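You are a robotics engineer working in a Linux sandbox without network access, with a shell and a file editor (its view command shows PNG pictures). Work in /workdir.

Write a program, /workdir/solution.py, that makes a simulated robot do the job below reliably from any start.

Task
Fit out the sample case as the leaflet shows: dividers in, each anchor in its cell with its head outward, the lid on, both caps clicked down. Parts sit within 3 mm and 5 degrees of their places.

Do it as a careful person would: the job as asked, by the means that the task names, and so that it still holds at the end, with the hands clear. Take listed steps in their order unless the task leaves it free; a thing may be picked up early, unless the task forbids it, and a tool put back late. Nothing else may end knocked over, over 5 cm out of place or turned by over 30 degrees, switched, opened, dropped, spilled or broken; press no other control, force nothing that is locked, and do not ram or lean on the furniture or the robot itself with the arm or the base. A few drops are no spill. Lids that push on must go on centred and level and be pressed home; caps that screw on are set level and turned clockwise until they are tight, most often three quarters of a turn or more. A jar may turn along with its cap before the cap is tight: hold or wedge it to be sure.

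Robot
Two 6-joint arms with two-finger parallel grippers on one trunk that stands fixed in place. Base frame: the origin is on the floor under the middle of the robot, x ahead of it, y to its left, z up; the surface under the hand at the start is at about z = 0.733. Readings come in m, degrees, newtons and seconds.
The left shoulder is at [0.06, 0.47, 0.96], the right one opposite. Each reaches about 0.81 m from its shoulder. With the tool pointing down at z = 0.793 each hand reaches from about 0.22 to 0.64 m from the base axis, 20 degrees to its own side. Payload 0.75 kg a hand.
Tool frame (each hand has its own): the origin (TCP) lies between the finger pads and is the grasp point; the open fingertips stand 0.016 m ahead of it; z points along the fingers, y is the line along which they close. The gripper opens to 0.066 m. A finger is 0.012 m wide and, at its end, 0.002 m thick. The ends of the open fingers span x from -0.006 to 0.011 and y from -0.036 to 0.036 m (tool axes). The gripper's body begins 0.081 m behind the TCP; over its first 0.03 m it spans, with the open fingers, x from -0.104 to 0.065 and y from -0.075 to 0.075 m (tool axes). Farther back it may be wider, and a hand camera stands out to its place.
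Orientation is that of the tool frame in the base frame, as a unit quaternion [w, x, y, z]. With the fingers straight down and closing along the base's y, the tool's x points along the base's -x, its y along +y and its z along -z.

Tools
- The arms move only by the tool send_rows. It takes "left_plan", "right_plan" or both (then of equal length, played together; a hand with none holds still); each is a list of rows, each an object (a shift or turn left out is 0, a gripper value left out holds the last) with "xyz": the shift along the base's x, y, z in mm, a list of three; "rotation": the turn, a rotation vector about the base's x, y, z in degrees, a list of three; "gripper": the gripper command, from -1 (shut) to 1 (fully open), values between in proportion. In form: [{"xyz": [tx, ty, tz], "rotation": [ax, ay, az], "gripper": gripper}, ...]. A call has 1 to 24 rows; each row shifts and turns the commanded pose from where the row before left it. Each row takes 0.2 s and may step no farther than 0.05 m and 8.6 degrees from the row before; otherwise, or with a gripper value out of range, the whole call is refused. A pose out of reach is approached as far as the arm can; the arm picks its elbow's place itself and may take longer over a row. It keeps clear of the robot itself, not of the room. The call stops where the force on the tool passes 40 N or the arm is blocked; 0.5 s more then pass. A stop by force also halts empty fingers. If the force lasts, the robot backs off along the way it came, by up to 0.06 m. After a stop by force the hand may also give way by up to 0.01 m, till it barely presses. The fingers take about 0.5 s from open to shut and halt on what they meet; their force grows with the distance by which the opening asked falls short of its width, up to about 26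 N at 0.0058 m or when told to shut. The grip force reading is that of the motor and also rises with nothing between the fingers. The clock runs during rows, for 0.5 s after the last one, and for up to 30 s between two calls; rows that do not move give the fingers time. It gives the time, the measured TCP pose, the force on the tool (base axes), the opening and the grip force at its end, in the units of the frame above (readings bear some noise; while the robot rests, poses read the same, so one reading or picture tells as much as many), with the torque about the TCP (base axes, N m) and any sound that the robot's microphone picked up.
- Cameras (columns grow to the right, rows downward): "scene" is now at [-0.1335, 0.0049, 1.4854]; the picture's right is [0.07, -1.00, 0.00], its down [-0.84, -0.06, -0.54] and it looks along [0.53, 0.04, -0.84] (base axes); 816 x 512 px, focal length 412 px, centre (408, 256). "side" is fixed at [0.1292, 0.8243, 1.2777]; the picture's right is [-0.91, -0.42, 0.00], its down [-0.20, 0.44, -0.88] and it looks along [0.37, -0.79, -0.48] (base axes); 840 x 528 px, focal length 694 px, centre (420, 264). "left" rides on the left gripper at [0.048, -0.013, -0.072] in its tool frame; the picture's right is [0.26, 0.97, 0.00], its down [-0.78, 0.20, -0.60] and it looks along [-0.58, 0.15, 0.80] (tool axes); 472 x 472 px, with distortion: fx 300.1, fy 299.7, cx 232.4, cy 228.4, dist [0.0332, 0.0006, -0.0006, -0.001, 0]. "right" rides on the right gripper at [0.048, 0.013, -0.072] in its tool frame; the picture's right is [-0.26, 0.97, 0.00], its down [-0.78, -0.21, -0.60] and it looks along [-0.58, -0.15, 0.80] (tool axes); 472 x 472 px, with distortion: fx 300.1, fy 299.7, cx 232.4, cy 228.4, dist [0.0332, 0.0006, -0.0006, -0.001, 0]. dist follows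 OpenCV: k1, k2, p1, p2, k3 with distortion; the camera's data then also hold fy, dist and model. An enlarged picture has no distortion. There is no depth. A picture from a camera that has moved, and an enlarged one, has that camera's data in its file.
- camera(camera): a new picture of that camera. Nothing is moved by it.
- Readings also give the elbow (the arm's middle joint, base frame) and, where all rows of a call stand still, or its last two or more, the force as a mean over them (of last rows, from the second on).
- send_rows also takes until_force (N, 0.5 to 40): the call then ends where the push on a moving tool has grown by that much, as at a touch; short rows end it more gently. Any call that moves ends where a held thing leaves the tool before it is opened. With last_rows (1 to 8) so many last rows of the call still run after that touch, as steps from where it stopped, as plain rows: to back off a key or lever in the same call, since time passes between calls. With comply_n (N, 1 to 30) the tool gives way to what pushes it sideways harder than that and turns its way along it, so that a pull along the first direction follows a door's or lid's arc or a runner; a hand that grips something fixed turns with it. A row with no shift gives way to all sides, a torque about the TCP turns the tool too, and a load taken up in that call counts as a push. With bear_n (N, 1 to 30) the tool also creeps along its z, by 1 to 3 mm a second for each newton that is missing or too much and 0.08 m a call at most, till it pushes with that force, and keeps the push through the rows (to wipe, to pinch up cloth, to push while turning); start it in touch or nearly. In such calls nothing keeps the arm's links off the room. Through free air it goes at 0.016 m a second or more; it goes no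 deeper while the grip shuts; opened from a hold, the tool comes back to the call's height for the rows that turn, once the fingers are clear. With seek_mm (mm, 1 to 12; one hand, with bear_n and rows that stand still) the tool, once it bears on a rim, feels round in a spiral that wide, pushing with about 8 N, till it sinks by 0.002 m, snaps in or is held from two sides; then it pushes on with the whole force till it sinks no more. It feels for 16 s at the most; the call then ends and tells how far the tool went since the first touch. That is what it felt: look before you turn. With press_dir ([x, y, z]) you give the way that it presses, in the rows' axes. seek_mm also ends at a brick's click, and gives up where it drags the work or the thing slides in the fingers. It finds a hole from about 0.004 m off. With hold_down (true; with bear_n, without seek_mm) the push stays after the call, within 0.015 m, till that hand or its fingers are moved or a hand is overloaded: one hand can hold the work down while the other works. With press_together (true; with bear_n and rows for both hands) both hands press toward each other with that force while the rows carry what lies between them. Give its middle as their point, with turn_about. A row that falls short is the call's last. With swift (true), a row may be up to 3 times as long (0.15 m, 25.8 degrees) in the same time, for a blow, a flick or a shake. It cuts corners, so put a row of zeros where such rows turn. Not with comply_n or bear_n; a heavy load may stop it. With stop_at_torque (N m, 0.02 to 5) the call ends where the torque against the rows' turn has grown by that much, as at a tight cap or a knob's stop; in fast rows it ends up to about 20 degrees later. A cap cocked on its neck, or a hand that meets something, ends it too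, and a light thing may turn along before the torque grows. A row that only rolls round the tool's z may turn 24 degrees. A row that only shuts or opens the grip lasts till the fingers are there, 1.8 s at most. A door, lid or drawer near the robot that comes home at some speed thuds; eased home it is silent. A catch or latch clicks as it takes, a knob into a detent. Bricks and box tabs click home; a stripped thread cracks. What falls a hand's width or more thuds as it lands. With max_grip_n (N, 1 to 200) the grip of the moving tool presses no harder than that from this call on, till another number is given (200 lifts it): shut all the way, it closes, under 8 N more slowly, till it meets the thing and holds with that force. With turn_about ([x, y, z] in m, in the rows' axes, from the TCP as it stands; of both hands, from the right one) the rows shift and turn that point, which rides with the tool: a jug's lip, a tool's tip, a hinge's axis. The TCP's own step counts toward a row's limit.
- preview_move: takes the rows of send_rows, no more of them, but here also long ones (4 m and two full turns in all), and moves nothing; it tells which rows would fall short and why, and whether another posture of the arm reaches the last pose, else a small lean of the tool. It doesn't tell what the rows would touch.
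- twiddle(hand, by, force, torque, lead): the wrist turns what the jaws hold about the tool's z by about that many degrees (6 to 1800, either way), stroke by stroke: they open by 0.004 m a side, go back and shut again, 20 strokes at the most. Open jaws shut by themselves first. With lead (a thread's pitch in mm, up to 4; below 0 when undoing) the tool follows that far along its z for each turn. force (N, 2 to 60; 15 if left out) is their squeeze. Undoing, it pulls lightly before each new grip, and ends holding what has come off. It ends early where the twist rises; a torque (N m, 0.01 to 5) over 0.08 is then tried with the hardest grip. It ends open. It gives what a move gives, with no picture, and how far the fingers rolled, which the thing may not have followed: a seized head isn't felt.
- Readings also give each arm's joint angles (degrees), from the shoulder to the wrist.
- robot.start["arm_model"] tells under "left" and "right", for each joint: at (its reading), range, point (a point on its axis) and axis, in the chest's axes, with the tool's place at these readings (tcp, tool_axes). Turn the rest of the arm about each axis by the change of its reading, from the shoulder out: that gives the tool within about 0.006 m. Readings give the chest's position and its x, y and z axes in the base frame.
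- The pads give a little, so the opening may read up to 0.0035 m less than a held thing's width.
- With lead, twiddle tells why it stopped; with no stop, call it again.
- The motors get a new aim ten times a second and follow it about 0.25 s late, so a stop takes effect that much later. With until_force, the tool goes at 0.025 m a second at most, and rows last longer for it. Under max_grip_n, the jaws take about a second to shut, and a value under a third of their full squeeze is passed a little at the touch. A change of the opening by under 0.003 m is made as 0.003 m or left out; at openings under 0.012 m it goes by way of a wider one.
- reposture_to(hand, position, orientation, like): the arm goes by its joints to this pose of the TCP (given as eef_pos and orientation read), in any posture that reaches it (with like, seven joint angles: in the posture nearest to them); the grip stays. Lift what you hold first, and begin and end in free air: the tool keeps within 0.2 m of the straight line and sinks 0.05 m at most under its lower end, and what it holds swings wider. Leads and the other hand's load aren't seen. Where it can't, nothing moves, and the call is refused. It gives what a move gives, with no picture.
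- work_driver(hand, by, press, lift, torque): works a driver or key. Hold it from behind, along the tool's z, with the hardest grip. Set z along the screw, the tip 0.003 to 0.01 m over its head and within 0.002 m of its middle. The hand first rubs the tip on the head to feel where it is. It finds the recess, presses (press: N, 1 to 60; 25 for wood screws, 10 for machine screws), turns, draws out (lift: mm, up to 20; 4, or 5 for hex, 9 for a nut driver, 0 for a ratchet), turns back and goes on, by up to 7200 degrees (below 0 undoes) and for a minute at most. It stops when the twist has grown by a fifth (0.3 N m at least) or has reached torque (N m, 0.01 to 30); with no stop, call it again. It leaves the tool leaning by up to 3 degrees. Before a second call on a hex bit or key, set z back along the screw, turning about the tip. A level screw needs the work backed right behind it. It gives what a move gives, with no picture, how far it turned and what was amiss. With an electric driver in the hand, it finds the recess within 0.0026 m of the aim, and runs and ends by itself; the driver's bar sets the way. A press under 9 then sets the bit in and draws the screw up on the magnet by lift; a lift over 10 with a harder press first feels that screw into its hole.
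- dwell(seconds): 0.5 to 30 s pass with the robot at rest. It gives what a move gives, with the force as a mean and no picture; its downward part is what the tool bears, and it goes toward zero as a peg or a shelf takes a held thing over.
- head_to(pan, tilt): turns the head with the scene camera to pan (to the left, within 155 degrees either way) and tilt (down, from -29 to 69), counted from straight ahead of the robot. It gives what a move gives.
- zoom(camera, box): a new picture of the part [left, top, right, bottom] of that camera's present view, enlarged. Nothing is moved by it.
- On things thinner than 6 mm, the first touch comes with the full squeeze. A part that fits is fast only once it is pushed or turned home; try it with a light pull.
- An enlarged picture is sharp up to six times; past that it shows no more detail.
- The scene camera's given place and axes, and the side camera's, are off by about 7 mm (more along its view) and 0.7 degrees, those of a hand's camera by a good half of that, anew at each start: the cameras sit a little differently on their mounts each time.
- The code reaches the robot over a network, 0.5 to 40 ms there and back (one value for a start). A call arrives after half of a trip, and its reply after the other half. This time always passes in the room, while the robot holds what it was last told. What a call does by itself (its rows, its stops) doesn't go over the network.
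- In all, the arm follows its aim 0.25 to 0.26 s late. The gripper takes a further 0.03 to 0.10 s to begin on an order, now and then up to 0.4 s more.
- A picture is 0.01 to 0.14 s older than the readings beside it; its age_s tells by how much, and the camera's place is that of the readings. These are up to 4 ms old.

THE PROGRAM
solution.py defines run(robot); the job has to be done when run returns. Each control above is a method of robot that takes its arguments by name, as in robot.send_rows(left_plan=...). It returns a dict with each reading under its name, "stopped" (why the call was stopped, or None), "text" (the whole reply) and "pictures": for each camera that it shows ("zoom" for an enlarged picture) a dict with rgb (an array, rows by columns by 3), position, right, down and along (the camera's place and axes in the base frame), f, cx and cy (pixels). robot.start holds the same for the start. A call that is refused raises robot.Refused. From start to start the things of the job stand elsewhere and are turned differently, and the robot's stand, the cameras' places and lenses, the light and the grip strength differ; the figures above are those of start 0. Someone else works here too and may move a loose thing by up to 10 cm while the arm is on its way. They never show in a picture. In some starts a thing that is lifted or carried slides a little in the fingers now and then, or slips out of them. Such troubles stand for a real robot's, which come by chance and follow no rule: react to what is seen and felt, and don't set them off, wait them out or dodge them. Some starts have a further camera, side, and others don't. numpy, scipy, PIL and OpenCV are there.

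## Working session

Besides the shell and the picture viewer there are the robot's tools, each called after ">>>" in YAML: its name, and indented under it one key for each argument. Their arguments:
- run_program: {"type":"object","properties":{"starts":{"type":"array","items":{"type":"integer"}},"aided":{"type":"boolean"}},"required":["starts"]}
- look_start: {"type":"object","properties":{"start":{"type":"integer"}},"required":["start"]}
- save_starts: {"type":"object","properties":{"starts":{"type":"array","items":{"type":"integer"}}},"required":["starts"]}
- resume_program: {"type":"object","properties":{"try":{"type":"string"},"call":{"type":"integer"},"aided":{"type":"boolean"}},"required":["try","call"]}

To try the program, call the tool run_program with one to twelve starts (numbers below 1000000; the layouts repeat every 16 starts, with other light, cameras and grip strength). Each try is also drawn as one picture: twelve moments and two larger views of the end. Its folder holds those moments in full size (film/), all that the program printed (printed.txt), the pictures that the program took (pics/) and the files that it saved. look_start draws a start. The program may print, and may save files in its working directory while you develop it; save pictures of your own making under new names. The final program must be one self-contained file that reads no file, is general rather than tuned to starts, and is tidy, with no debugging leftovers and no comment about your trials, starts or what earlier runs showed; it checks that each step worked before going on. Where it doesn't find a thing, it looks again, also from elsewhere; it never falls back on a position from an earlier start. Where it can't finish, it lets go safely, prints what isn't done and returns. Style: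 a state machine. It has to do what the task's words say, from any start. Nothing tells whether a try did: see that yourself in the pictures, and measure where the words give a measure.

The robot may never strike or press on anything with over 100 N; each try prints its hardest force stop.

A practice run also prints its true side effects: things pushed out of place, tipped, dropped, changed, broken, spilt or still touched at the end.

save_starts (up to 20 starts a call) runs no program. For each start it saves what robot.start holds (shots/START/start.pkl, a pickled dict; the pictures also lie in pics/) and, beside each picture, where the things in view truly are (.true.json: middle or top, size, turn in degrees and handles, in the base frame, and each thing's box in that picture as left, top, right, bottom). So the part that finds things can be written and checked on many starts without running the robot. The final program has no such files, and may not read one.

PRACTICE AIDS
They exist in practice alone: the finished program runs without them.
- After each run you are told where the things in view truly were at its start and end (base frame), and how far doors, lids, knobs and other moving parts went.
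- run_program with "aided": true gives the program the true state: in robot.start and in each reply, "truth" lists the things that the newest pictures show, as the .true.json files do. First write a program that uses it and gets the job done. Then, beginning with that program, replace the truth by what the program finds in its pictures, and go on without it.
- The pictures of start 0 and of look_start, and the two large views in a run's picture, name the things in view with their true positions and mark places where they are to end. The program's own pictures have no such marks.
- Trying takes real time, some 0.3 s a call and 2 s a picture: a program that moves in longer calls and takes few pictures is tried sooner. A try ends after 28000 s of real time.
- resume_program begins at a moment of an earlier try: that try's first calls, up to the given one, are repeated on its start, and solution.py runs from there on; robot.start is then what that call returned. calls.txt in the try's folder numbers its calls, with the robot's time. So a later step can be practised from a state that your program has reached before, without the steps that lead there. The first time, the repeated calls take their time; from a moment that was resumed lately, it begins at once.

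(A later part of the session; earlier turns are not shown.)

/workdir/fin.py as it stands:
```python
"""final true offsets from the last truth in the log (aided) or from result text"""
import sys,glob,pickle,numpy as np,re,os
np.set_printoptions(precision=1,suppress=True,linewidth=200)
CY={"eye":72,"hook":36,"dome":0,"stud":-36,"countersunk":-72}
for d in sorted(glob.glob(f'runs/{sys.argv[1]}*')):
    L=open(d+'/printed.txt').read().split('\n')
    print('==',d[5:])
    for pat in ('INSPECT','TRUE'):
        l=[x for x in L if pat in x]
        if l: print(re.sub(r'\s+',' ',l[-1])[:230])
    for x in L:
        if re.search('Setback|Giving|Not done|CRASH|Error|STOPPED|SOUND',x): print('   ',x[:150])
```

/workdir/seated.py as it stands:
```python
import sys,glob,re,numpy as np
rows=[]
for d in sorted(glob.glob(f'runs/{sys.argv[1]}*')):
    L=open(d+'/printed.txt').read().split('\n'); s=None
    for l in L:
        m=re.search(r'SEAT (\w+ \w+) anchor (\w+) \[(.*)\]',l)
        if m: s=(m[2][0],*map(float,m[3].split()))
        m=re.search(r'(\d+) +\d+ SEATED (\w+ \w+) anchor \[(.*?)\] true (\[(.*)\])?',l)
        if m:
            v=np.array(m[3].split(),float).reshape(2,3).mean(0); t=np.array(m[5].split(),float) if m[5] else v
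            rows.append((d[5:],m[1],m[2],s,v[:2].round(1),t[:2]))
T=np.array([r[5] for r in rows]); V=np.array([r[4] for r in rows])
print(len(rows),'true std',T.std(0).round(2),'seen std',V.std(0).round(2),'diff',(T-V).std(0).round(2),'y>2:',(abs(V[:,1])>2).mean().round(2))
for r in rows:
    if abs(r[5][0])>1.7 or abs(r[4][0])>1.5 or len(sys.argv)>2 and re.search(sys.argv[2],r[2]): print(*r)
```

```bash
cd /workdir && cat src/88_work.py
```

```text
# ------------------------------------------------------------------------------------------- handling

FINGERTIPS = np.array([[5.4, -10, FINGERTIP], [5.4, 10, FINGERTIP]])
DROP_HEIGHT = 11.0  # the least height of an anchor over its seat at which upright fingers have room to open
ROLLING_RATIO = 1.7  # the way of a fingertip on an anchor's sleeve for each mm that the anchor rolls


class Worker:
    """Carries out plans, and looks before and after each step."""

    def __init__(self, bench, planner):
        self.bench, self.planner, self.arms = bench, planner, bench.arms

    def park(self, arm):
        if norm(difference(arm.park_pose(), arm.hand.pose)[:3]) > 70:
            arm.go(*self.planner.route(arm, arm.park_pose()), gap=None if arm.held else FULL_GAP, pace=32)

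    def travel(self, arm, goal, gap=None, land=True):
        """Takes a hand through free air to a pose, or only to above it, with the other arm out of the way."""
        for other in self.arms:
            if other is not arm:
                self.park(other)
        goal = arm.within_reach(goal)
        up, *across = self.planner.route(arm, goal)
        arm.go(up)
        arm.go(*across, *[goal] * land, gap=gap)

    def inspect(self):
        arm, pose = self.planner.viewpoint()
        self.travel(arm, pose, FULL_GAP)
        self.bench.inspect(closely=True)

    def line_up(self, arm, part, goal, points, tolerance):
        """Looks and moves by turns until points of the hand's frame are where goal() wants them."""
        for attempt in range(7):
            self.bench.look(arm, part)
            if arm.is_at(goal(), points(), np.array(tolerance) * (1 + attempt / 8)):
                return
            if arm.chain.strain(goal()) > 1.5:
                raise Setback(f"the {arm.side} arm can't take the pose for the {part.name}")
            arm.settle(goal(), points(), np.array(tolerance) * 0.8)
        raise Setback(f"the {arm.side} hand does not come to rest at the {part.name}")

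    def close_in(self, plan, height, tolerance):
        """Lines an empty hand up at a height over its grasp."""
        self.line_up(plan.arm, plan.part, lambda: raised(plan.part.hand_at(plan.grasp), height),
                     lambda: FINGERTIPS, tolerance)

    def approach(self, plan):
        self.travel(plan.arm, raised(plan.part.hand_at(plan.grasp), 32), plan.grasp.gap)
        self.close_in(plan, 24, (2.5, 12))

    def grip(self, plan):
        arm, part = plan.arm, plan.part
        self.approach(plan)
        arm.settle(part.hand_at(plan.grasp), FINGERTIPS, (1.0, 0.8))
        self.close_in(plan, 0, (1.3, 1.0))
        arm.set_gap(0)
        if not arm.feels(plan.grasp.width):
            raise Setback(f"the {arm.side} hand has not got hold of the {part.name}")

    def carry(self, plan, height):
        """Takes a part, unless the hand has it already, and brings it to a height over its target."""
        if not plan.arm.held:
            self.grip(plan)
            plan.arm.hold(plan)
            plan.arm.rise(25)
        plan.arm.plan = plan
        self.travel(plan.arm, self.aim(plan, height), land=False)
        if not plan.arm.feels(plan.grasp.width):
            raise Setback(f"the {plan.part.name} has slipped out of the {plan.arm.side} hand")
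        self.bench.look(plan.arm, plan.part)
        plan.arm.go(plan.arm.within_reach(self.aim(plan, height)), pace=16)

    def aim(self, plan, height):
        """The pose of the hand in which the part that it holds is at a height over its target."""
        target = self.bench.case.world() @ plan.target if plan.final else plan.target
        return raised(plan.part.hand_for(target, plan.arm.hand.pose, plan.final), height)

    def hover(self, plan, height, tolerance):
        arm, part = plan.arm, plan.part
        self.line_up(arm, part, lambda: self.aim(plan, height),
                     lambda: apply(inverse(arm.hand.pose) @ part.world(), part.ends()), tolerance)

    def miss(self, plan):
        """How far the ends of a held part are from their places in its seat."""
        ends = plan.part.ends()
        return apply(plan.part.world(), ends) - apply(self.bench.case.world() @ plan.target, ends)

    def sink(self, plan, *heights):
        """Lowers the held part gently, and looks how far its higher end is then over its seat."""
        plan.arm.go(*[self.aim(plan, height) for height in heights], pace=2.5, free=False)
        self.bench.look(plan.arm, plan.part)
        return self.miss(plan)[:, 2].max()

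    def thread(self, plan):
        """Lowers the held part into its grooves or onto its pins. Where it catches, it is lifted and tried again."""
        arm, entry = plan.arm, plan.part.entry
        for _ in range(8):
            self.hover(plan, entry + 4, (1.3, 2.5))
            if self.sink(plan, entry + 2, entry - 5) < entry - 0.9 and self.sink(plan, entry - 11) < entry - 4:
                if self.sink(plan, -1) > 1.5:
                    arm.press(5)
                    self.bench.look(arm, plan.part)
                if self.miss(plan)[:, 2].max() < 6:
                    return
            arm.go(raised(arm.hand.pose, 7), pace=4, free=False)
        raise Setback(f"the {plan.part.name} does not go in")

    def let_go(self, plan, gap):
        """Opens the hand, takes the part to lie at its target, and rises."""
        arm, part = plan.arm, plan.part
        arm.set_gap(gap)
        arm.plan, part.pose, part.parent = None, plan.target, self.bench.case if plan.final else None
        arm.rise(30)

    def set_aside(self, plan):
        self.carry(plan, 16)
        self.hover(plan, 12, (6, 10))
        plan.arm.go(self.aim(plan, -1), pace=5, free=False)
        self.let_go(plan, plan.grasp.gap)
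        self.bench.look(plan.arm, plan.part)

    def seat(self, plan):
        arm, part = plan.arm, plan.part
        self.carry(plan, part.entry + 12)
        if isinstance(part, Anchor):
            self.hover(plan, part.entry + 6, (2, 12))
            self.hover(plan, DROP_HEIGHT * (1 + abs(plan.grasp.pose[2, 0])), (0.9, 1.2))
        else:
            self.thread(plan)
        self.let_go(plan, arm.gap + part.slack)
        self.bench.look(arm, part)

    def roll_to_centre(self, plan):
        """Rolls an anchor to the middle of its cell under the shut fingertips."""
        arm, anchor = plan.arm, plan.part
        self.approach(plan)
        self.close_in(plan, 6, (1.0, 1.5))
        across = self.bench.case.world()[:3, 1]
        aim = shift(*across * anchor.off_centre()[1] * (ROLLING_RATIO - 1) / 2) @ anchor.hand_at(plan.grasp)
        arm.go(raised(aim, 3), pace=3, free=False)
        for depth in (2.5, 3, 4, 5, 6):
            start, aim = aim, shift(*-across * np.clip(anchor.off_centre()[1] * 1.4, -4, 4)) @ aim
            if abs((inverse(self.bench.case.world() @ plan.target) @ aim @ PINCH)[1, 3]) > 6:
                break
            arm.go(raised(start, -depth), raised(aim, -depth), pace=1.2, free=False)
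            self.bench.look(arm, anchor)
            if abs(anchor.off_centre()[1]) < 0.8:
                break
        arm.go(raised(arm.hand.pose, 4), pace=0.3, free=False)
        arm.rise(21)
        self.bench.look(arm, anchor)

    def click_down(self, plan):
        """Presses on a cap with the shut fingertips, harder each time, until it clicks."""
        arm, cap, clicks = plan.arm, plan.part, plan.arm.link.clicks
        self.approach(plan)
        self.close_in(plan, 6, (1.2, 2))
        arm.go(raised(cap.hand_at(plan.grasp), -2), pace=2.5, free=False)
        for force in (12, 16, 20, 24, 29):
            if arm.link.clicks == clicks:
                arm.press(force)
        arm.rise(30)
        self.bench.look(arm, cap)

    def slide_case(self, plan):
        arm, case = plan.arm, plan.part
        self.grip(plan)
        hold, lag = inverse(case.world()) @ arm.hand.pose, np.zeros(6)
        for pose in plan.target[1:] + plan.target[-1:]:
            aim, before = moved(pose, lag), arm.hand.pose
            arm.go(aim @ hold, pace=6, free=False)
            case.pose = flat(arm.hand.pose @ inverse(before) @ case.pose)
            self.bench.follow(case, self.bench.close_up(case.corners(35)))
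            lag = difference(aim, case.pose)
            if np.abs(lag / spread(25, 25, 1, 1, 1, 8)).max() > 1:
                break
        arm.go(arm.hand.pose, free=False)
        arm.set_gap(plan.grasp.gap)
        arm.rise(45)
        self.bench.look(arm, case)

    def withdraw(self, arm):
        """Frees a hand after a setback and lifts it. It keeps what it holds, unless that is in its seat already."""
        plan = arm.plan
        if plan and not arm.feels(plan.grasp.width):
            plan.part.place(plan.part.world())
            plan.part.found, arm.plan = False, None
        elif plan and plan.final and np.all(np.abs(self.miss(plan)) < [4, 4, 6]):
            self.let_go(plan, arm.gap + plan.part.slack)
        if not arm.held and arm.pinches():
            arm.set_gap(arm.gap + 5)
        if arm.hand.pose[2, 3] < 90:
            arm.rise(35)
            arm.drive.gain = FIRST_GAIN

    def put_down(self, arm):
        """Lays what a hand still holds on a free spot of the table, or else on what is right under it."""
        part = arm.held
        plan = next(self.planner.plans(part, self.planner.free_places(part, []), False), None)
        if plan:
            with contextlib.suppress(Setback):
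                self.travel(arm, self.aim(plan, 16))
        with contextlib.suppress(Setback):
            for height in np.linspace(part.corners()[:, 2].min(), 0, 8):
                arm.settle(raised(arm.hand.pose, height - part.corners()[:, 2].min()), FINGERTIPS, (4, 2))
        self.let_go(arm.plan._replace(target=part.world(), final=False), arm.gap + 10)
```

```bash
cd /workdir && cat src/90_job.py; cat tmp/common.py; ./py fin.py 034
```

```text
# ------------------------------------------------------------------------------------------------ job

TRIES = 8  # for each step with each part
TOLERANCE = 3.0  # how far a part may end from its place
CENTRED = 2.0  # how far an anchor may lie from the middle of its cell without being rolled back

# Poses for the left hand, mirrored for the right one: x, y, z, the camera's side and the lean in degrees.
CALIBRATION_VIEWS = [(480, 380, 150, 90, 20), (380, 200, 140, 180, 10), (400, 120, 140, -120, 10)]
SEARCH_VIEWS = [(330, 400, 150, 0, 0), (330, 240, 150, 0, 0), (330, 70, 150, 0, 0), (480, 150, 170, 100, 20),
                (520, 380, 190, 180, 15), (450, 330, 190, -90, 10)]


def hand_poses(arm, views):
    return [shift(x, arm.sign * y, z) @ downward(arm.sign * yaw * DEG, lean * DEG) for x, y, z, yaw, lean in views]


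class Stuck(Exception):
    """A step has been tried too often."""


class Job:
    """The state machine. Each state is a method that does its step and gives the next state, or None at the end."""

    def __init__(self, robot):
        self.link = Link(robot)
        self.arms = [Arm(self.link, side) for side in ("left", "right")]
        self.bench = Bench(self.link, self.arms)
        self.planner = Planner(self.bench)
        self.worker = Worker(self.bench, self.planner)
        self.part, self.tries, self.clicked = self.bench.case, collections.Counter(), set()

    def run(self):
        state = self.get_ready
        while state:
            try:
                state = state()
            except Setback as setback:
                print(f"Setback: {setback}.")
                state = self.recover
            except Stuck as stuck:
                print(f"Giving up: {stuck}.")
                state = self.give_up

    def attempt(self, step, limit=TRIES):
        self.tries[step, self.part] += 1
        if self.tries[step, self.part] > limit:
            raise Stuck(f"could not {step} the {self.part.name}")

    @contextlib.contextmanager
    def listening(self):
        """Notes whether the cap at hand clicks home meanwhile, and stays there."""
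        clicks = self.link.clicks
        try:
            yield
        finally:
            if isinstance(self.part, Cap) and self.link.clicks > clicks:
                self.clicked.add(self.part)

    def undone(self):
        return [part for part in self.bench.kit
                if not (part in self.clicked if isinstance(part, Cap) else part.seated())]

    def to_do(self):
        """What can still be done, in order. Once a cap has clicked, the lid stays on; a cap that balks comes last."""
        return sorted((part for part in self.undone() if isinstance(part, Cap) or not self.clicked),
                      key=lambda part: self.tries["click down", part] // 2)

    def strays(self, limit):
        """The anchors that have rolled farther than that from their places, and are worth another try."""
        return [anchor for anchor in self.bench.anchors if anchor.rolls_freely and anchor.seated()
                and abs(anchor.off_centre()[1]) > limit and self.tries["centre", anchor] < TRIES]

    def get_ready(self):
        for arm in self.arms:
            arm.go(arm.park_pose(), gap=FULL_GAP)
        return self.survey

    def survey(self):
        for arm in self.arms:
            self.worker.park(arm)
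        self.bench.survey()
        if not all(arm.calibrated for arm in self.arms):
            return self.calibrate
        unseen = [part for part in (self.bench.case, *self.bench.kit) if not part.known() and not isinstance(part, Cap)]
        if unseen and not (self.bench.case.found and self.tries["find", unseen[0]]):
            self.part = unseen[0]
            return self.search
        return self.place_case

    def calibrate(self):
        """Shows each hand's camera the table from a few poses, which tells how the arm truly moves."""
        for arm in (arm for arm in self.arms if not arm.calibrated):
            views = []
            for pose in hand_poses(arm, CALIBRATION_VIEWS[::-1]):
                self.worker.travel(arm, pose, 30)
                views.append(arm.view())
            arm.find_camera(views)
            for pose in hand_poses(arm, CALIBRATION_VIEWS + SEARCH_VIEWS[3:]):
                self.worker.travel(arm, pose)
                with contextlib.suppress(Setback):
                    self.bench.look(arm)
                arm.calibrated = len(arm.calibration.sightings) >= len(CALIBRATION_VIEWS)
                if arm.calibrated:
                    break
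            else:
                raise Setback(f"the {arm.side} camera does not see what it should")
        return self.survey

    def search(self):
        """Looks for a part with the hands' cameras, into the corners that the head's camera can't see."""
        self.attempt("find", 4)
        if self.part.parent is self.bench.case and self.bench.case.found:
            self.worker.inspect()
        for arm in self.planner.free_arms():
            for pose in hand_poses(arm, SEARCH_VIEWS):
                if not self.part.known():
                    self.worker.travel(arm, pose, FULL_GAP)
                    self.bench.search(arm)
        return self.place_case if self.part.known() else self.survey

    def place_case(self):
        """Slides the case to where both arms reach all of it, after clearing its way."""
        if self.tries["slide", self.bench.case] >= TRIES or all(anchor.seated() for anchor in self.bench.anchors):
            return self.choose
        way, in_the_way = self.planner.case_way()
        if len(way) == 1:
            return self.choose
        self.part = in_the_way[0] if in_the_way else self.bench.case
        if in_the_way:
            self.attempt("set aside")
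            self.worker.set_aside(self.planner.aside_plan(self.part, way))
            return self.place_case if len(in_the_way) > 1 else self.survey
        self.attempt("slide")
        self.worker.slide_case(self.planner.case_plan(way))
        return self.survey

    def choose(self):
        """Picks the next step of the leaflet."""
        if not self.to_do():
            return self.finish
        self.part, lid = self.to_do()[0], self.bench.lid
        covers = [part for part in (*self.bench.caps, lid) if part.in_case() and part is not self.part]
        if covers and not isinstance(self.part, Cap) and self.bench.case.found:
            self.part = covers[0]
            return self.take_off
        if not self.part.known():
            return self.search
        if isinstance(self.part, Anchor) and not self.bench.label_seen:
            raise Setback("the case's label is not in sight")
        if self.part is lid and not lid.in_case() and len(self.planner.free_arms()) == 2:
            return self.check_anchors
        return self.click if self.part.seated() else self.fit_part

    def take_off(self):
        self.attempt("take off", 4)
        self.worker.set_aside(self.planner.aside_plan(self.part, [self.bench.case.pose]))
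        return self.choose

    def fit_part(self):
        """Puts a part into its seat, or else to a spot from which that can be done."""
        plan = self.planner.seat_plan(self.part)
        if plan and (plan.arm.plan or plan).final:
            self.attempt("seat")
            with self.listening():
                self.worker.seat(plan)
        else:
            self.attempt("set aside")
            self.worker.set_aside(self.planner.aside_plan(self.part, [self.bench.case.pose]))
        return self.check_lid if self.part is self.bench.lid and self.part.seated() else self.choose

    def check_anchors(self):
        """Looks at everything that the lid will cover, and rolls stray anchors to the middles of their cells."""
        self.worker.inspect()
        if self.undone()[0] is not self.bench.lid:
            return self.survey
        strays = self.strays(CENTRED)
        for self.part in strays:
            self.attempt("centre")
            self.worker.roll_to_centre(self.planner.touch_plan(self.part))
        return self.choose if strays else self.fit_part

    def check_lid(self):
        """Takes the lid off again if putting it on has set an anchor rolling."""
        self.worker.inspect()
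        worth_it = self.strays(TOLERANCE) and self.part.known() and self.tries["take off", self.part] < 2
        return self.take_off if worth_it else self.choose

    def click(self):
        self.attempt("click down", 4)
        with self.listening():
            self.worker.click_down(self.planner.touch_plan(self.part))
        if self.part not in self.clicked:
            self.worker.inspect()
        return self.choose

    def finish(self):
        self.worker.inspect()
        for arm in self.arms:
            self.worker.park(arm)
        return self.report

    def recover(self):
        self.attempt("get past the setbacks with", 2 * TRIES)
        for arm in self.arms:
            self.worker.withdraw(arm)
        return self.survey

    def give_up(self):
        for arm in self.arms:
            with contextlib.suppress(Setback):
                self.worker.withdraw(arm)
                if arm.held:
                    self.worker.put_down(arm)
                self.worker.park(arm)
        return self.report

    def report(self):
        faults = [part.name for part in self.undone()]
        faults += [f"{anchor.name} (off its place)" for anchor in self.bench.anchors
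                   if anchor.seated() and norm(anchor.off_centre()) > TOLERANCE]
        print(f"Not done: {', '.join(faults)}." if faults else "The case is fitted out and closed.")


def run(robot):
    Job(robot).run()

def _look(s,f,arm,part=None):
    say('look',arm.side[0],part.name if part else '',*['%.2f'%v for v in [f.share(p,c) for p in (None,part) for c in (arm.camera,s.camera,s.arms[arm is s.arms[0]].camera)]],'dh',(difference(arm.hand.pose,s._h)/U).round(1),*(('grip',(difference(arm.grip.pose,PINCH)/U).round(1)) if arm.held else ())); overlay(f,'')
hook(Bench,'look',after=_look,before=lambda s,arm,part=None:setattr(s,'_h',arm.hand.pose))
hook(Arm,'go',after=lambda s,r,*g,**k:say('  go',g[-1][:3,3].round(0),'miss',(difference(s.hand.pose,g[-1])/U).round(1)))
hook(Arm,'set_gap',after=lambda s,r,g:say('  gap',round(g,1),'->',round(s.gap,1),s.drive.reading('finger_force')))
hook(Arm,'press',after=lambda s,r,g:say('  pressed',g,r,s.hand.pose[:3,3],[(np.array(l[2][s.side+'_eef_pos'])*1000).round(1).tolist() for l in RB.log[-3:]],RB.log[-3][2][s.side+'_force']))
hook(Worker,'sink',after=lambda s,r,p,*h:say('  sink',h,s.miss(p).round(1).ravel()))
def true_of(part):
    if not RB.truth: return
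    C=tpose(RB.truth['wooden sample case']); C[2,3]=RB.truth['wooden sample case']['foot_top_z'][0]*1000
    T=RB.whites if 'long' in part.name else [RB.truth.get({'cross divider':'red cross divider'}.get(part.name,part.name))]
    if T[0] is None: return
    me=apply(inverse(B.case.world()),part.middle()); L=min((inverse(C)@tpose(t) for t in T),key=lambda L:norm(L[:3,3]-me))
    return min(((L[:3,3]-apply(s,(part.shape.low+part.shape.high)/2)).round(1) for s in part.seats),key=norm)
def seen_of(p): return min((p.miss(s) for s in p.seats),key=norm).round(1).ravel() if p.parent is B.case and p.found else None
hook(Worker,'seat',after=lambda s,r,p:say('SEATED',p.part.name,seen_of(p.part),'true',true_of(p.part),'roll %.0f'%(roll_of(p.part.world())/DEG)),before=lambda s,p:say('SEAT',p.part.name,p.arm.side,(np.arcsin(p.part.hand_at(p.grasp)[2,:2])/DEG).round(),'roll %.0f'%(roll_of(p.part.world())/DEG)))
hook(Worker,'set_aside',before=lambda s,p:say('ASIDE',p.part.name,p.arm.side,p.part.middle().round(),(np.arcsin(p.part.hand_at(p.grasp)[2,:2])/DEG).round(),p.target[:3,3].round(),'roll %.0f'%(roll_of(p.part.world())/DEG)),after=lambda s,r,p:say('LAID',p.part.name,(difference(inverse(p.target)@p.part.world(),np.eye(4))/U).round(1)))
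hook(Worker,'slide_case',before=lambda s,p:say('SLIDE',p.arm.side,p.grasp.pose[:3,3].round(),len(p.target),[(*t[:2,3].round().tolist(),round(yaw_of(t)/DEG)) for t in (p.target[0],p.target[-1])]))
hook(Worker,'roll_to_centre',before=lambda s,p:setattr(s,'_o',(p.part.off_centre().round(1),true_of(p.part))),after=lambda s,r,p:say('ROLLED',p.part.name,p.arm.side,p.grasp.gap,*s._o,'->',Anchor.off_centre(p.part).round(1),true_of(p.part)))
hook(Worker,'click_down',after=lambda s,r,p:say('CLICKED',p.part.name,p.arm.side,r,seen_of(p.part)))
hook(Bench,'survey',before=lambda s:snap(s,'survey'),after=lambda s,r:say('SURVEY missing',[p.name for p in s.parts if not p.known()],'case',s.case.pose[:2,3].round(),round(yaw_of(s.case.pose)/DEG),s.label_seen,RB.truth.get('wooden sample case',{}).get('yaw')))
def _insp(s,r,**k):
    A=[a for a in s.anchors if a.seated()]
    if A: say('INSPECT x',np.array([a.off_centre()[0] for a in A]).round(1),'y',np.array([a.off_centre()[1] for a in A]).round(1),'not seated',[p.name for p in s.kit if not p.seated()][:4],*[seen_of(p) for p in s.kit[-3:] if p.parent is s.case])
    if A and RB.truth: say('   TRUE x',np.array([true_of(a)[0] for a in A]),'y',np.array([true_of(a)[1] for a in A]))
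hook(Bench,'inspect',before=lambda s,**k:snap(s,'inspect'),after=_insp)
hook(Bench,'search',before=lambda s,a:snap(s,'search',a.side),after=lambda s,r,a:say('SEARCH',a.side,'missing',[p.name for p in s.parts if not p.known()]))
def _init(s,r,rb):
    global B,P,W,J
    J,B,P,W=s,s.bench,s.planner,s.worker
hook(Job,'__init__',after=_init)
hook(Job,'run',after=lambda s,r:say('RESULT undone',[p.name for p in s.undone()]))
== 034_start124
1184 1646 INSPECT x [-0. 0.3 1.8 1. -0.5 -0.1 -1.1 -0.6 -0.2 -0.4] y [ 0. 0.2 0.5 0.1 0. 2.9 3.5 -1. -0. 0.5] not seated [] [ 0.4 -0.3 0. 0.4 0.1 -0. ] [0.8 0.3 0. 0.8 0.3 0. ] [-0.9 0. -0. -0.9 0. -0. ]
1184 1646 TRUE x [-0.6 0.5 2. 1. -0.1 0. 1.1 -0.1 0. 0.1] y [ -0.6 -0.1 0.4 0.2 0. -32.3 39.9 -0.7 -0.1 0.6]
    1102 1525    SOUND heard: snap
    1172 1628    SOUND heard: snap
    Not done: silver hook anchor (off its place).
== 034_start125
1497 2264 INSPECT x [ 0.4 0.9 0.2 0.3 0.3 -0.4 0. -1.5 -1.1 0.1] y [-0.4 1.8 0.5 -0.3 1. -0.3 -0.3 -2.8 -1.9 0.5] not seated [] [ 0.7 -0.2 0. 0.7 -0.6 -0. ] [-0.9 0.1 -0. -0.9 0.1 -0. ] [0.8 0.2 0. 0.8 0.2 0. ]
1497 2264 TRUE x [ 0. 0. -0.5 -0.5 -0.5 -0. -0. -1.5 -1.5 -0.5] y [-1. 1. 0. -1. 1. -1. -1. -4. -3. 0.]
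     820 1124    STOPPED stopped in row 2 (left hand): the force on the tool passed its limit at 40 N (the readings are from after the stop); the commande
    Setback: the left arm stopped: stopped in row 2 (left hand): the force on the tool passed its limit at 40 N (the readings are from after the stop); th
    Setback: the first cap is not where it was.
    1412 2156    SOUND heard: snap
    1486 2252    SOUND heard: snap
    Not done: silver dome anchor (off its place).
== 034_start126
1176 1582 INSPECT x [-0.1 -0.1 1. 0.4 0.3 0. -0.6 -0.2 -0.2 1.4] y [ 0.1 0.1 0.3 0.2 1. 0.1 0.3 0.5 -1.2 0.3] not seated [] [ 0.7 -0.9 -0. 0.7 -0.1 0. ] [-1. 0.1 -0. -1. 0.1 -0. ] [0.7 0. 0. 0.7 0. 0. ]
1176 1582 TRUE x [-0.4 -0.5 1.1 0. -0.9 1.5 0.5 0.1 -0.3 -0. ] y [ 0.4 0.1 0.6 0.4 1.2 -0.2 -0.4 0.3 -2.1 -0.4]
    1043 1400    SOUND heard: snap
    1165 1569    SOUND heard: snap
== 034_start127
1387 2066 INSPECT x [ 0.1 1. -0.6 -0.2 -0.4 -1.4 -0.6 -0.2 0.2 -1.6] y [-0.5 4.5 1.1 -0.5 -0. 0.9 -0.5 0.1 -0.1 1.3] not seated [] [ 0.1 0.1 0. 0.1 -0.7 -0. ] [-0.7 -0.3 0. -0.7 -0.3 0. ] [ 1. -0.2 0. 1. -0.2 0. ]
1387 2066 TRUE x [-0.6 0.6 -1.3 -1.8 -1.2 -1.3 -0.3 -0.3 -0.3 -2. ] y [-0.6 4.8 1.7 -0.3 0.7 0.2 -1.6 -0.6 -0.4 1. ]
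    1297 1945    SOUND heard: snap
    1376 2054    SOUND heard: snap
    Not done: gold hook anchor (off its place).
== 034_start128
1564 2197 INSPECT x [-0.1 0.9 2.3 0.3 -0.4 0.1 0.4 -0. 0.1 -0.5] y [-0.4 0.4 -2.9 -0. 0.3 0. 0.1 0.2 -0.3 -0.1] not seated [] [-0.3 0.5 -0. -0.3 0.5 0. ] [0.5 0.2 0. 0.5 0.2 0. ] [-0.9 -0.1 -0. -0.9 -0.1 -0. ]
1564 2197 TRUE x [-0.5 0.7 2.6 0.7 -0. 1.5 0.8 0.5 0.8 0.1] y [ 0.1 0.1 -2.8 0.1 0. 0. -0. -0. -0.1 -0.1]
    1483 2082    SOUND heard: snap
    1552 2179    SOUND heard: snap
    Not done: gold dome anchor (off its place).
== 034_start129
1431 2055 INSPECT x [-0.3 -0.4 0.6 -0.1 0.3 0.6 0.7 0.5 -0.9 1.4] y [-0.8 -0.1 0.2 -0.2 0.2 0.1 -0.4 -0. 1.8 0.2] not seated [] [-0.4 -0.1 -0. -0.4 0.1 0. ] [-1. 0.1 -0. -1. 0.1 -0. ] [0.7 0.2 0. 0.7 0.2 0. ]
1431 2055 TRUE x [-1.2 -0.6 1.5 0.1 0.7 1.7 1.4 0.5 0.1 1.8] y [-1. -1. 0.1 -1. 0. 0. -0. -0. 2. -0. ]
    1352 1959    SOUND heard: snap
    1420 2043    SOUND heard: snap
== 034_start130
1360 1845 INSPECT x [ 0.5 0.2 -0.9 2.6 0.3 0.1 0.5 0. -1. -0.3] y [ 0.6 1.7 -0.6 1. -0.6 0.6 -3.4 -0.4 -0. 0.2] not seated [] [-0.5 0. -0. -0.5 0. 0. ] [ 0.8 -0.2 -0. 0.8 -0.2 -0. ] [-0.2 -0.3 0. -0.2 -0.3 0. ]
1360 1845 TRUE x [ 0.5 0.7 -0.5 2.6 -0. 1.4 0.9 0.5 -1.2 0.1] y [ 1.1 2.1 0. 2.1 0. 1. -3. -0. -0.1 -0.1]
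    1278 1735    SOUND heard: snap
    1349 1833    SOUND heard: snap
    Not done: silver hook anchor (off its place).
== 034_start131
1294 1745 INSPECT x [-0.3 -0.6 0.4 0. -0.3 -0.2 -1. -0.6 -0.2 0.1] y [ 1.4 -0.2 1.2 -0. 0.6 -2.3 -0.5 1.1 0.1 0.5] not seated [] [ 0.5 -1. -0. 0.5 -0.5 0. ] [0.8 0. 0. 0.8 0. 0. ] [-0.8 -0. -0. -0.8 -0. -0. ]
1294 1745 TRUE x [-1.2 -0.6 0.5 0.1 -0.3 -0.3 -0.6 -0.5 0.1 0.7] y [ 1. -1. 1. 0. 0. -2. -0. 1. -0. 1.]
    1207 1625    SOUND heard: snap
    1282 1727    SOUND heard: snap
== 034_start132
1138 1603 INSPECT x [-0.5 -0.5 1.5 0.9 -0.1 -0.2 -0.7 -1.4 -1.3 -0.1] y [-0.4 0.7 -0.1 -0.3 -0.1 -0.3 -4.6 0.6 1.4 -0.3] not seated [] [ 0.1 0.3 0. 0.1 -0.8 -0. ] [ 0.8 -0.2 -0. 0.8 -0.2 -0. ] [-0.7 -0.1 0. -0.7 -0.1 0. ]
1138 1603 TRUE x [-1.2 -0.6 1.5 1.1 -0.3 -0.3 -0.6 -1.5 -1.9 -0.2] y [-1. 0. 0.1 0. 0. -0. -5. 0.9 0.9 -0. ]
    1045 1480    SOUND heard: snap
    1127 1591    SOUND heard: snap
    Not done: silver hook anchor (off its place).
== 034_start133
1340 1818 INSPECT x [ 0.3 -0. 1. 1.8 0.1 0.3 -0.8 0.5 0.5 -0.4] y [ 0.6 0.8 -1.6 0.1 0.3 0.7 -1.7 1.2 0.2 0.3] not seated [] [ 0.8 -0.3 0. 0.8 -0.8 -0. ] [-1. 0. -0. -1. 0. -0.] [0.6 0.2 0. 0.6 0.2 0. ]
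1340 1818 TRUE x [-0.7 -1.3 0.5 1.9 0.3 0.2 -0.4 0.5 -0.1 -0.7] y [ 1. 1. -1. -0.1 1. 1. -1.9 2. 0. 1. ]
    1250 1700    SOUND heard: snap
    1329 1806    SOUND heard: snap
== 034_start134
1281 1830 INSPECT x [ 0. 0. 0.2 -0.3 0.6 -0.5 0.2 0.2 -0.8 -0.5] y [-0.3 0.6 -0.3 -1.5 0.4 0.2 -0.6 0.8 -0.5 0.3] not seated [] [ 0.3 0.2 -0. 0.3 0.6 0. ] [-0.8 -0. -0. -0.8 -0. -0. ] [0.8 0.2 0. 0.8 0.2 0. ]
1281 1830 TRUE x [-0.6 0.1 0.2 -0.4 0.5 0.1 0.7 -0.1 -1.6 -0.8] y [ 0.3 1. 0.7 -0.5 1.2 -0.2 -0.5 0.2 -0.8 0.8]
    1195 1718    SOUND heard: snap
    1270 1818    SOUND heard: snap
== 034_start135
1238 1658 INSPECT x [ 0.9 0.4 -0.1 0.5 -0.3 -1.1 -0.9 0.3 -0.9 -1.1] y [-0.9 -0.3 1.6 0.1 0.9 -0.8 -4.2 0.4 0.3 0.3] not seated [] [-0.4 -0.9 -0. -0.4 -0.7 0. ] [-0.8 -0.1 0. -0.8 -0.1 0. ] [ 1. -0.3 -0. 1. -0.3 -0. ]
1238 1658 TRUE x [ 0.3 -0.1 -0. 1. 0.6 -0.3 -0.2 0.7 -0.6 0.2] y [-0.3 0.4 2.2 0.1 0.9 0.1 -3.1 0.9 1.6 1.4]
    1150 1535    SOUND heard: snap
    1226 1640    SOUND heard: snap
    Not done: silver hook anchor (off its place).
```

```bash
cd /workdir && cat tmp/t36.py; ./py tmp/t36.py 034 hook | cut -c1-260; ./py seated.py 034 hook | cut -c1-220
```

```text
# roll history of anchors from truth: t36 RUNglob regex
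import pickle,sys,glob,re,numpy as np
from core import *
def tpose(t): return shift(*np.array(t['centre']) * 1000) @ turn(z=t['yaw'] * DEG)
for d in sorted(glob.glob(f'runs/{sys.argv[1]}*')):
    try: log=pickle.load(open(d+'/log.pkl','rb'))
    except Exception: continue
    ev=[(int(l.split()[0]),' '.join(l.split()[2:5])) for l in open(d+'/printed.txt') if re.search(r'SEAT lid|SEAT first|CLICKED',l)]
    print('==',d,ev)
    for m in CELL_X:
      for h in CELL_Y:
        nm=f'{METAL_NAME[m]} {h} anchor'
        if not re.search(sys.argv[2],nm): continue
        out=[];last=None;C=None
        for i,(n,k,o) in enumerate(log):
            T={x['name']:x for x in o.get('truth') or []}
            if 'wooden sample case' in T: C=tpose(T['wooden sample case'])
            if nm in T and C is not None:
                L=inverse(C)@tpose(T[nm])
                if abs(L[0,3]-CELL_X[m])<8 and abs(L[1,3]-CELL_Y[h])<10 and L[2,3]<-6:
                    dev=wrap(yaw_of(L)-np.pi*(CELL_X[m]<0)); roll=np.arctan2(np.sin(dev)*0.085,np.cos(dev))/DEG
                    s=(round(L[1,3]-CELL_Y[h]),round(roll))
                    if last is None or abs(s[1]-last[1])>1+abs(s[1])*0.25 or abs(s[0]-last[0])>1: out.append('%d:%d/%d'%(i,*s)); last=s
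        print('  ',nm[:11],' '.join(out)[:330])
== runs/034_start124 [(984, 'SEAT lid right'), (1033, 'SEAT first cap'), (1108, 'CLICKED first cap'), (1178, 'CLICKED second cap')]
   gold hook a 584:-1/-90
   silver hook 
== runs/034_start125 [(1279, 'SEAT lid right'), (1327, 'SEAT first cap'), (1343, 'SEAT first cap'), (1418, 'CLICKED first cap'), (1492, 'CLICKED second cap')]
   gold hook a 545:1/-102
   silver hook 742:0/-102
== runs/034_start126 [(923, 'SEAT lid right'), (975, 'SEAT first cap'), (1049, 'CLICKED first cap'), (1171, 'CLICKED second cap')]
   gold hook a 534:-1/-90 646:1/-102
   silver hook 770:0/-90
== runs/034_start127 [(1174, 'SEAT lid right'), (1225, 'SEAT first cap'), (1303, 'CLICKED first cap'), (1382, 'CLICKED second cap')]
   gold hook a 505:4/-112 589:6/-112
   silver hook 728:1/-90 729:-1/-90
== runs/034_start128 [(1292, 'SEAT lid right'), (1398, 'SEAT first cap'), (1489, 'CLICKED first cap'), (1558, 'CLICKED second cap')]
   gold hook a 573:0/-90
   silver hook 779:0/-90
== runs/034_start129 [(1227, 'SEAT lid right'), (1279, 'SEAT first cap'), (1358, 'CLICKED first cap'), (1426, 'CLICKED second cap')]
   gold hook a 590:-1/-78
   silver hook 804:-2/-90 1163:0/-90
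== runs/034_start130 [(1153, 'SEAT lid right'), (1210, 'SEAT first cap'), (1284, 'CLICKED first cap'), (1355, 'CLICKED second cap')]
   gold hook a 613:0/-90 614:2/-90
   silver hook 893:-3/-102
== runs/034_start131 [(1072, 'SEAT lid right'), (1141, 'SEAT first cap'), (1213, 'CLICKED first cap'), (1288, 'CLICKED second cap')]
   gold hook a 562:-1/-90
   silver hook 801:2/-90 991:0/-90
== runs/034_start132 [(919, 'SEAT lid right'), (970, 'SEAT first cap'), (1050, 'CLICKED first cap'), (1133, 'CLICKED second cap')]
   gold hook a 533:0/-90
   silver hook 771:-4/-122
== runs/034_start133 [(1083, 'SEAT lid right'), (1142, 'SEAT first cap'), (1256, 'CLICKED first cap'), (1335, 'CLICKED second cap')]
   gold hook a 583:2/-90
   silver hook 808:0/-102 809:-3/-102
== runs/034_start134 [(1070, 'SEAT lid right'), (1124, 'SEAT first cap'), (1201, 'CLICKED first cap'), (1276, 'CLICKED second cap')]
   gold hook a 559:4/-90 639:-5/-90 778:-3/-90 779:0/-90
   silver hook 778:2/-90 779:-1/-90
== runs/034_start135 [(995, 'SEAT lid right'), (1045, 'SEAT first cap'), (1156, 'CLICKED first cap'), (1232, 'CLICKED second cap')]
   gold hook a 587:-1/-90
   silver hook 798:-4/-112
119 true std [30.18  5.74] seen std [0.61 1.89] diff [30.19  5.24] y>2: 0.28
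034_start124 588 gold hook ('l', 5.0, -12.0) [0.1 0.5] [-0.6 -0.9]
034_start124 623 gold dome ('l', 4.0, 0.0) [1.5 0.6] [ 1.9 -0.5]
034_start124 728 silver eye ('l', 14.0, -0.0) [ 0.1 -0.4] [-330.5   44.5]
034_start124 781 silver hook ('l', 14.0, -9.0) [-0.4  3.5] [ 1.  38.9]
034_start125 549 gold hook ('l', -5.0, 13.0) [0.7 1.3] [0. 1.]
034_start125 746 silver hook ('l', -14.0, 8.0) [ 0.2 -0.4] [-0. -1.]
034_start126 538 gold hook ('l', -5.0, 11.0) [-0.4  0.1] [-0.1 -1. ]
034_start126 774 silver hook ('l', 19.0, -31.0) [-0.3  0.2] [-0.5 -0.2]
034_start127 509 gold hook ('l', 5.0, -12.0) [1.2 4.2] [-0.1  3.8]
034_start127 732 silver hook ('l', 5.0, -32.0) [-0.2 -1.2] [ 0.2 -0.8]
034_start127 861 silver countersunk ('l', 3.0, 0.0) [-0.8  0.9] [-2.  1.]
034_start128 577 gold hook ('l', -5.0, 31.0) [0.8 0.4] [0.7 0.1]
034_start128 783 silver hook ('l', 14.0, 1.0) [0.5 0. ] [ 0.8 -0. ]
034_start129 594 gold hook ('l', 5.0, -4.0) [-0.7  0.1] [-0.6 -1. ]
034_start129 808 silver hook ('l', 12.0, -32.0) [ 0.6 -2. ] [ 1.4 -2. ]
034_start130 617 gold hook ('l', 5.0, 4.0) [0.5 1.7] [-0.1  2.2]
034_start130 703 gold stud ('l', 21.0, 0.0) [ 2.2 -4.2] [ 2.6 -4.8]
034_start130 897 silver hook ('l', -5.0, 9.0) [ 0.2 -3.5] [ 0.3 -3.1]
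034_start131 566 gold hook ('l', 12.0, 8.0) [-0.8 -1.3] [-0.6 -1. ]
034_start131 805 silver hook ('l', 14.0, 1.0) [-1.   1.2] [-0.7  2. ]
034_start132 537 gold hook ('l', 5.0, 1.0) [-0.4  0.7] [-0.6  0. ]
034_start132 775 silver hook ('l', -5.0, 31.0) [-0.  -3.8] [-0.6 -4. ]
034_start133 587 gold hook ('l', -14.0, 7.0) [-0.6  1.2] [-0.3  1. ]
034_start133 655 gold stud ('l', 4.0, 0.0) [ 1.8 -2.5] [ 1.8 -2.1]
034_start133 812 silver hook ('l', -14.0, 3.0) [-0.8 -2.2] [-0.4 -2.9]
034_start134 499 gold eye ('l', -5.0, -0.0) [ 0.  -0.4] [-1.8 -0.7]
034_start134 563 gold hook ('l', -5.0, 35.0) [0.2 4.1] [-1.1  4.1]
034_start134 782 silver hook ('l', 14.0, -3.0) [ 0.2 -0.7] [-0.  -0.6]
034_start135 591 gold hook ('l', 5.0, -31.0) [ 0.2 -0.2] [ 0.  -0.6]
034_start135 802 silver hook ('l', -2.0, -36.0) [-0.5 -4. ] [-0.1 -4.1]
```

```bash
cd /workdir; cat tmp/t30.py tmp/t37.py
```

```text
import pickle,sys,numpy as np
from core import *
log=pickle.load(open(f'runs/{sys.argv[1]}/log.pkl','rb'))
a=int(sys.argv[2])
def tpose(t): return shift(*np.array(t['centre']) * 1000) @ turn(z=t['yaw'] * DEG)
t=0;last=None
for i,(n,k,o) in enumerate(log):
    t=o.get('time',t)
    if i<a: continue
    if o.get('heard'): print(i,int(t),'HEARD',o['heard'])
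    T={x['name']:x for x in o.get('truth') or []}
    if 'wooden sample case' in T and o.get('pictures'):
        C=tpose(T['wooden sample case'])
        s=[]
        for m in ('gold','silver'):
            for h in CELL_Y:
                nm=f'{m} {h} anchor'
                s.append('%2d'%round((inverse(C)@tpose(T[nm]))[1,3]-CELL_Y[h]) if nm in T else ' .')
        s=' '.join(s)+' case %s %s'%(T['wooden sample case']['centre'],T['wooden sample case']['yaw'])
        if s!=last and k.get('camera')=='scene': print(i,int(t),k.get('camera'),s); last=s
import pickle,sys,re
log=pickle.load(open(f'runs/{sys.argv[1]}/log.pkl','rb'))
for i in map(int,sys.argv[3:]):
    n,k,o=log[i]; print('--',i,n,k.get('camera'),o.get('time'),o.get('heard'))
    for x in o.get('truth') or []:
        if re.search(sys.argv[2],x['name']): print('   ',x['name'],x['centre'],x['yaw'],x.get('tilt'),x['foot_top_z'])
```

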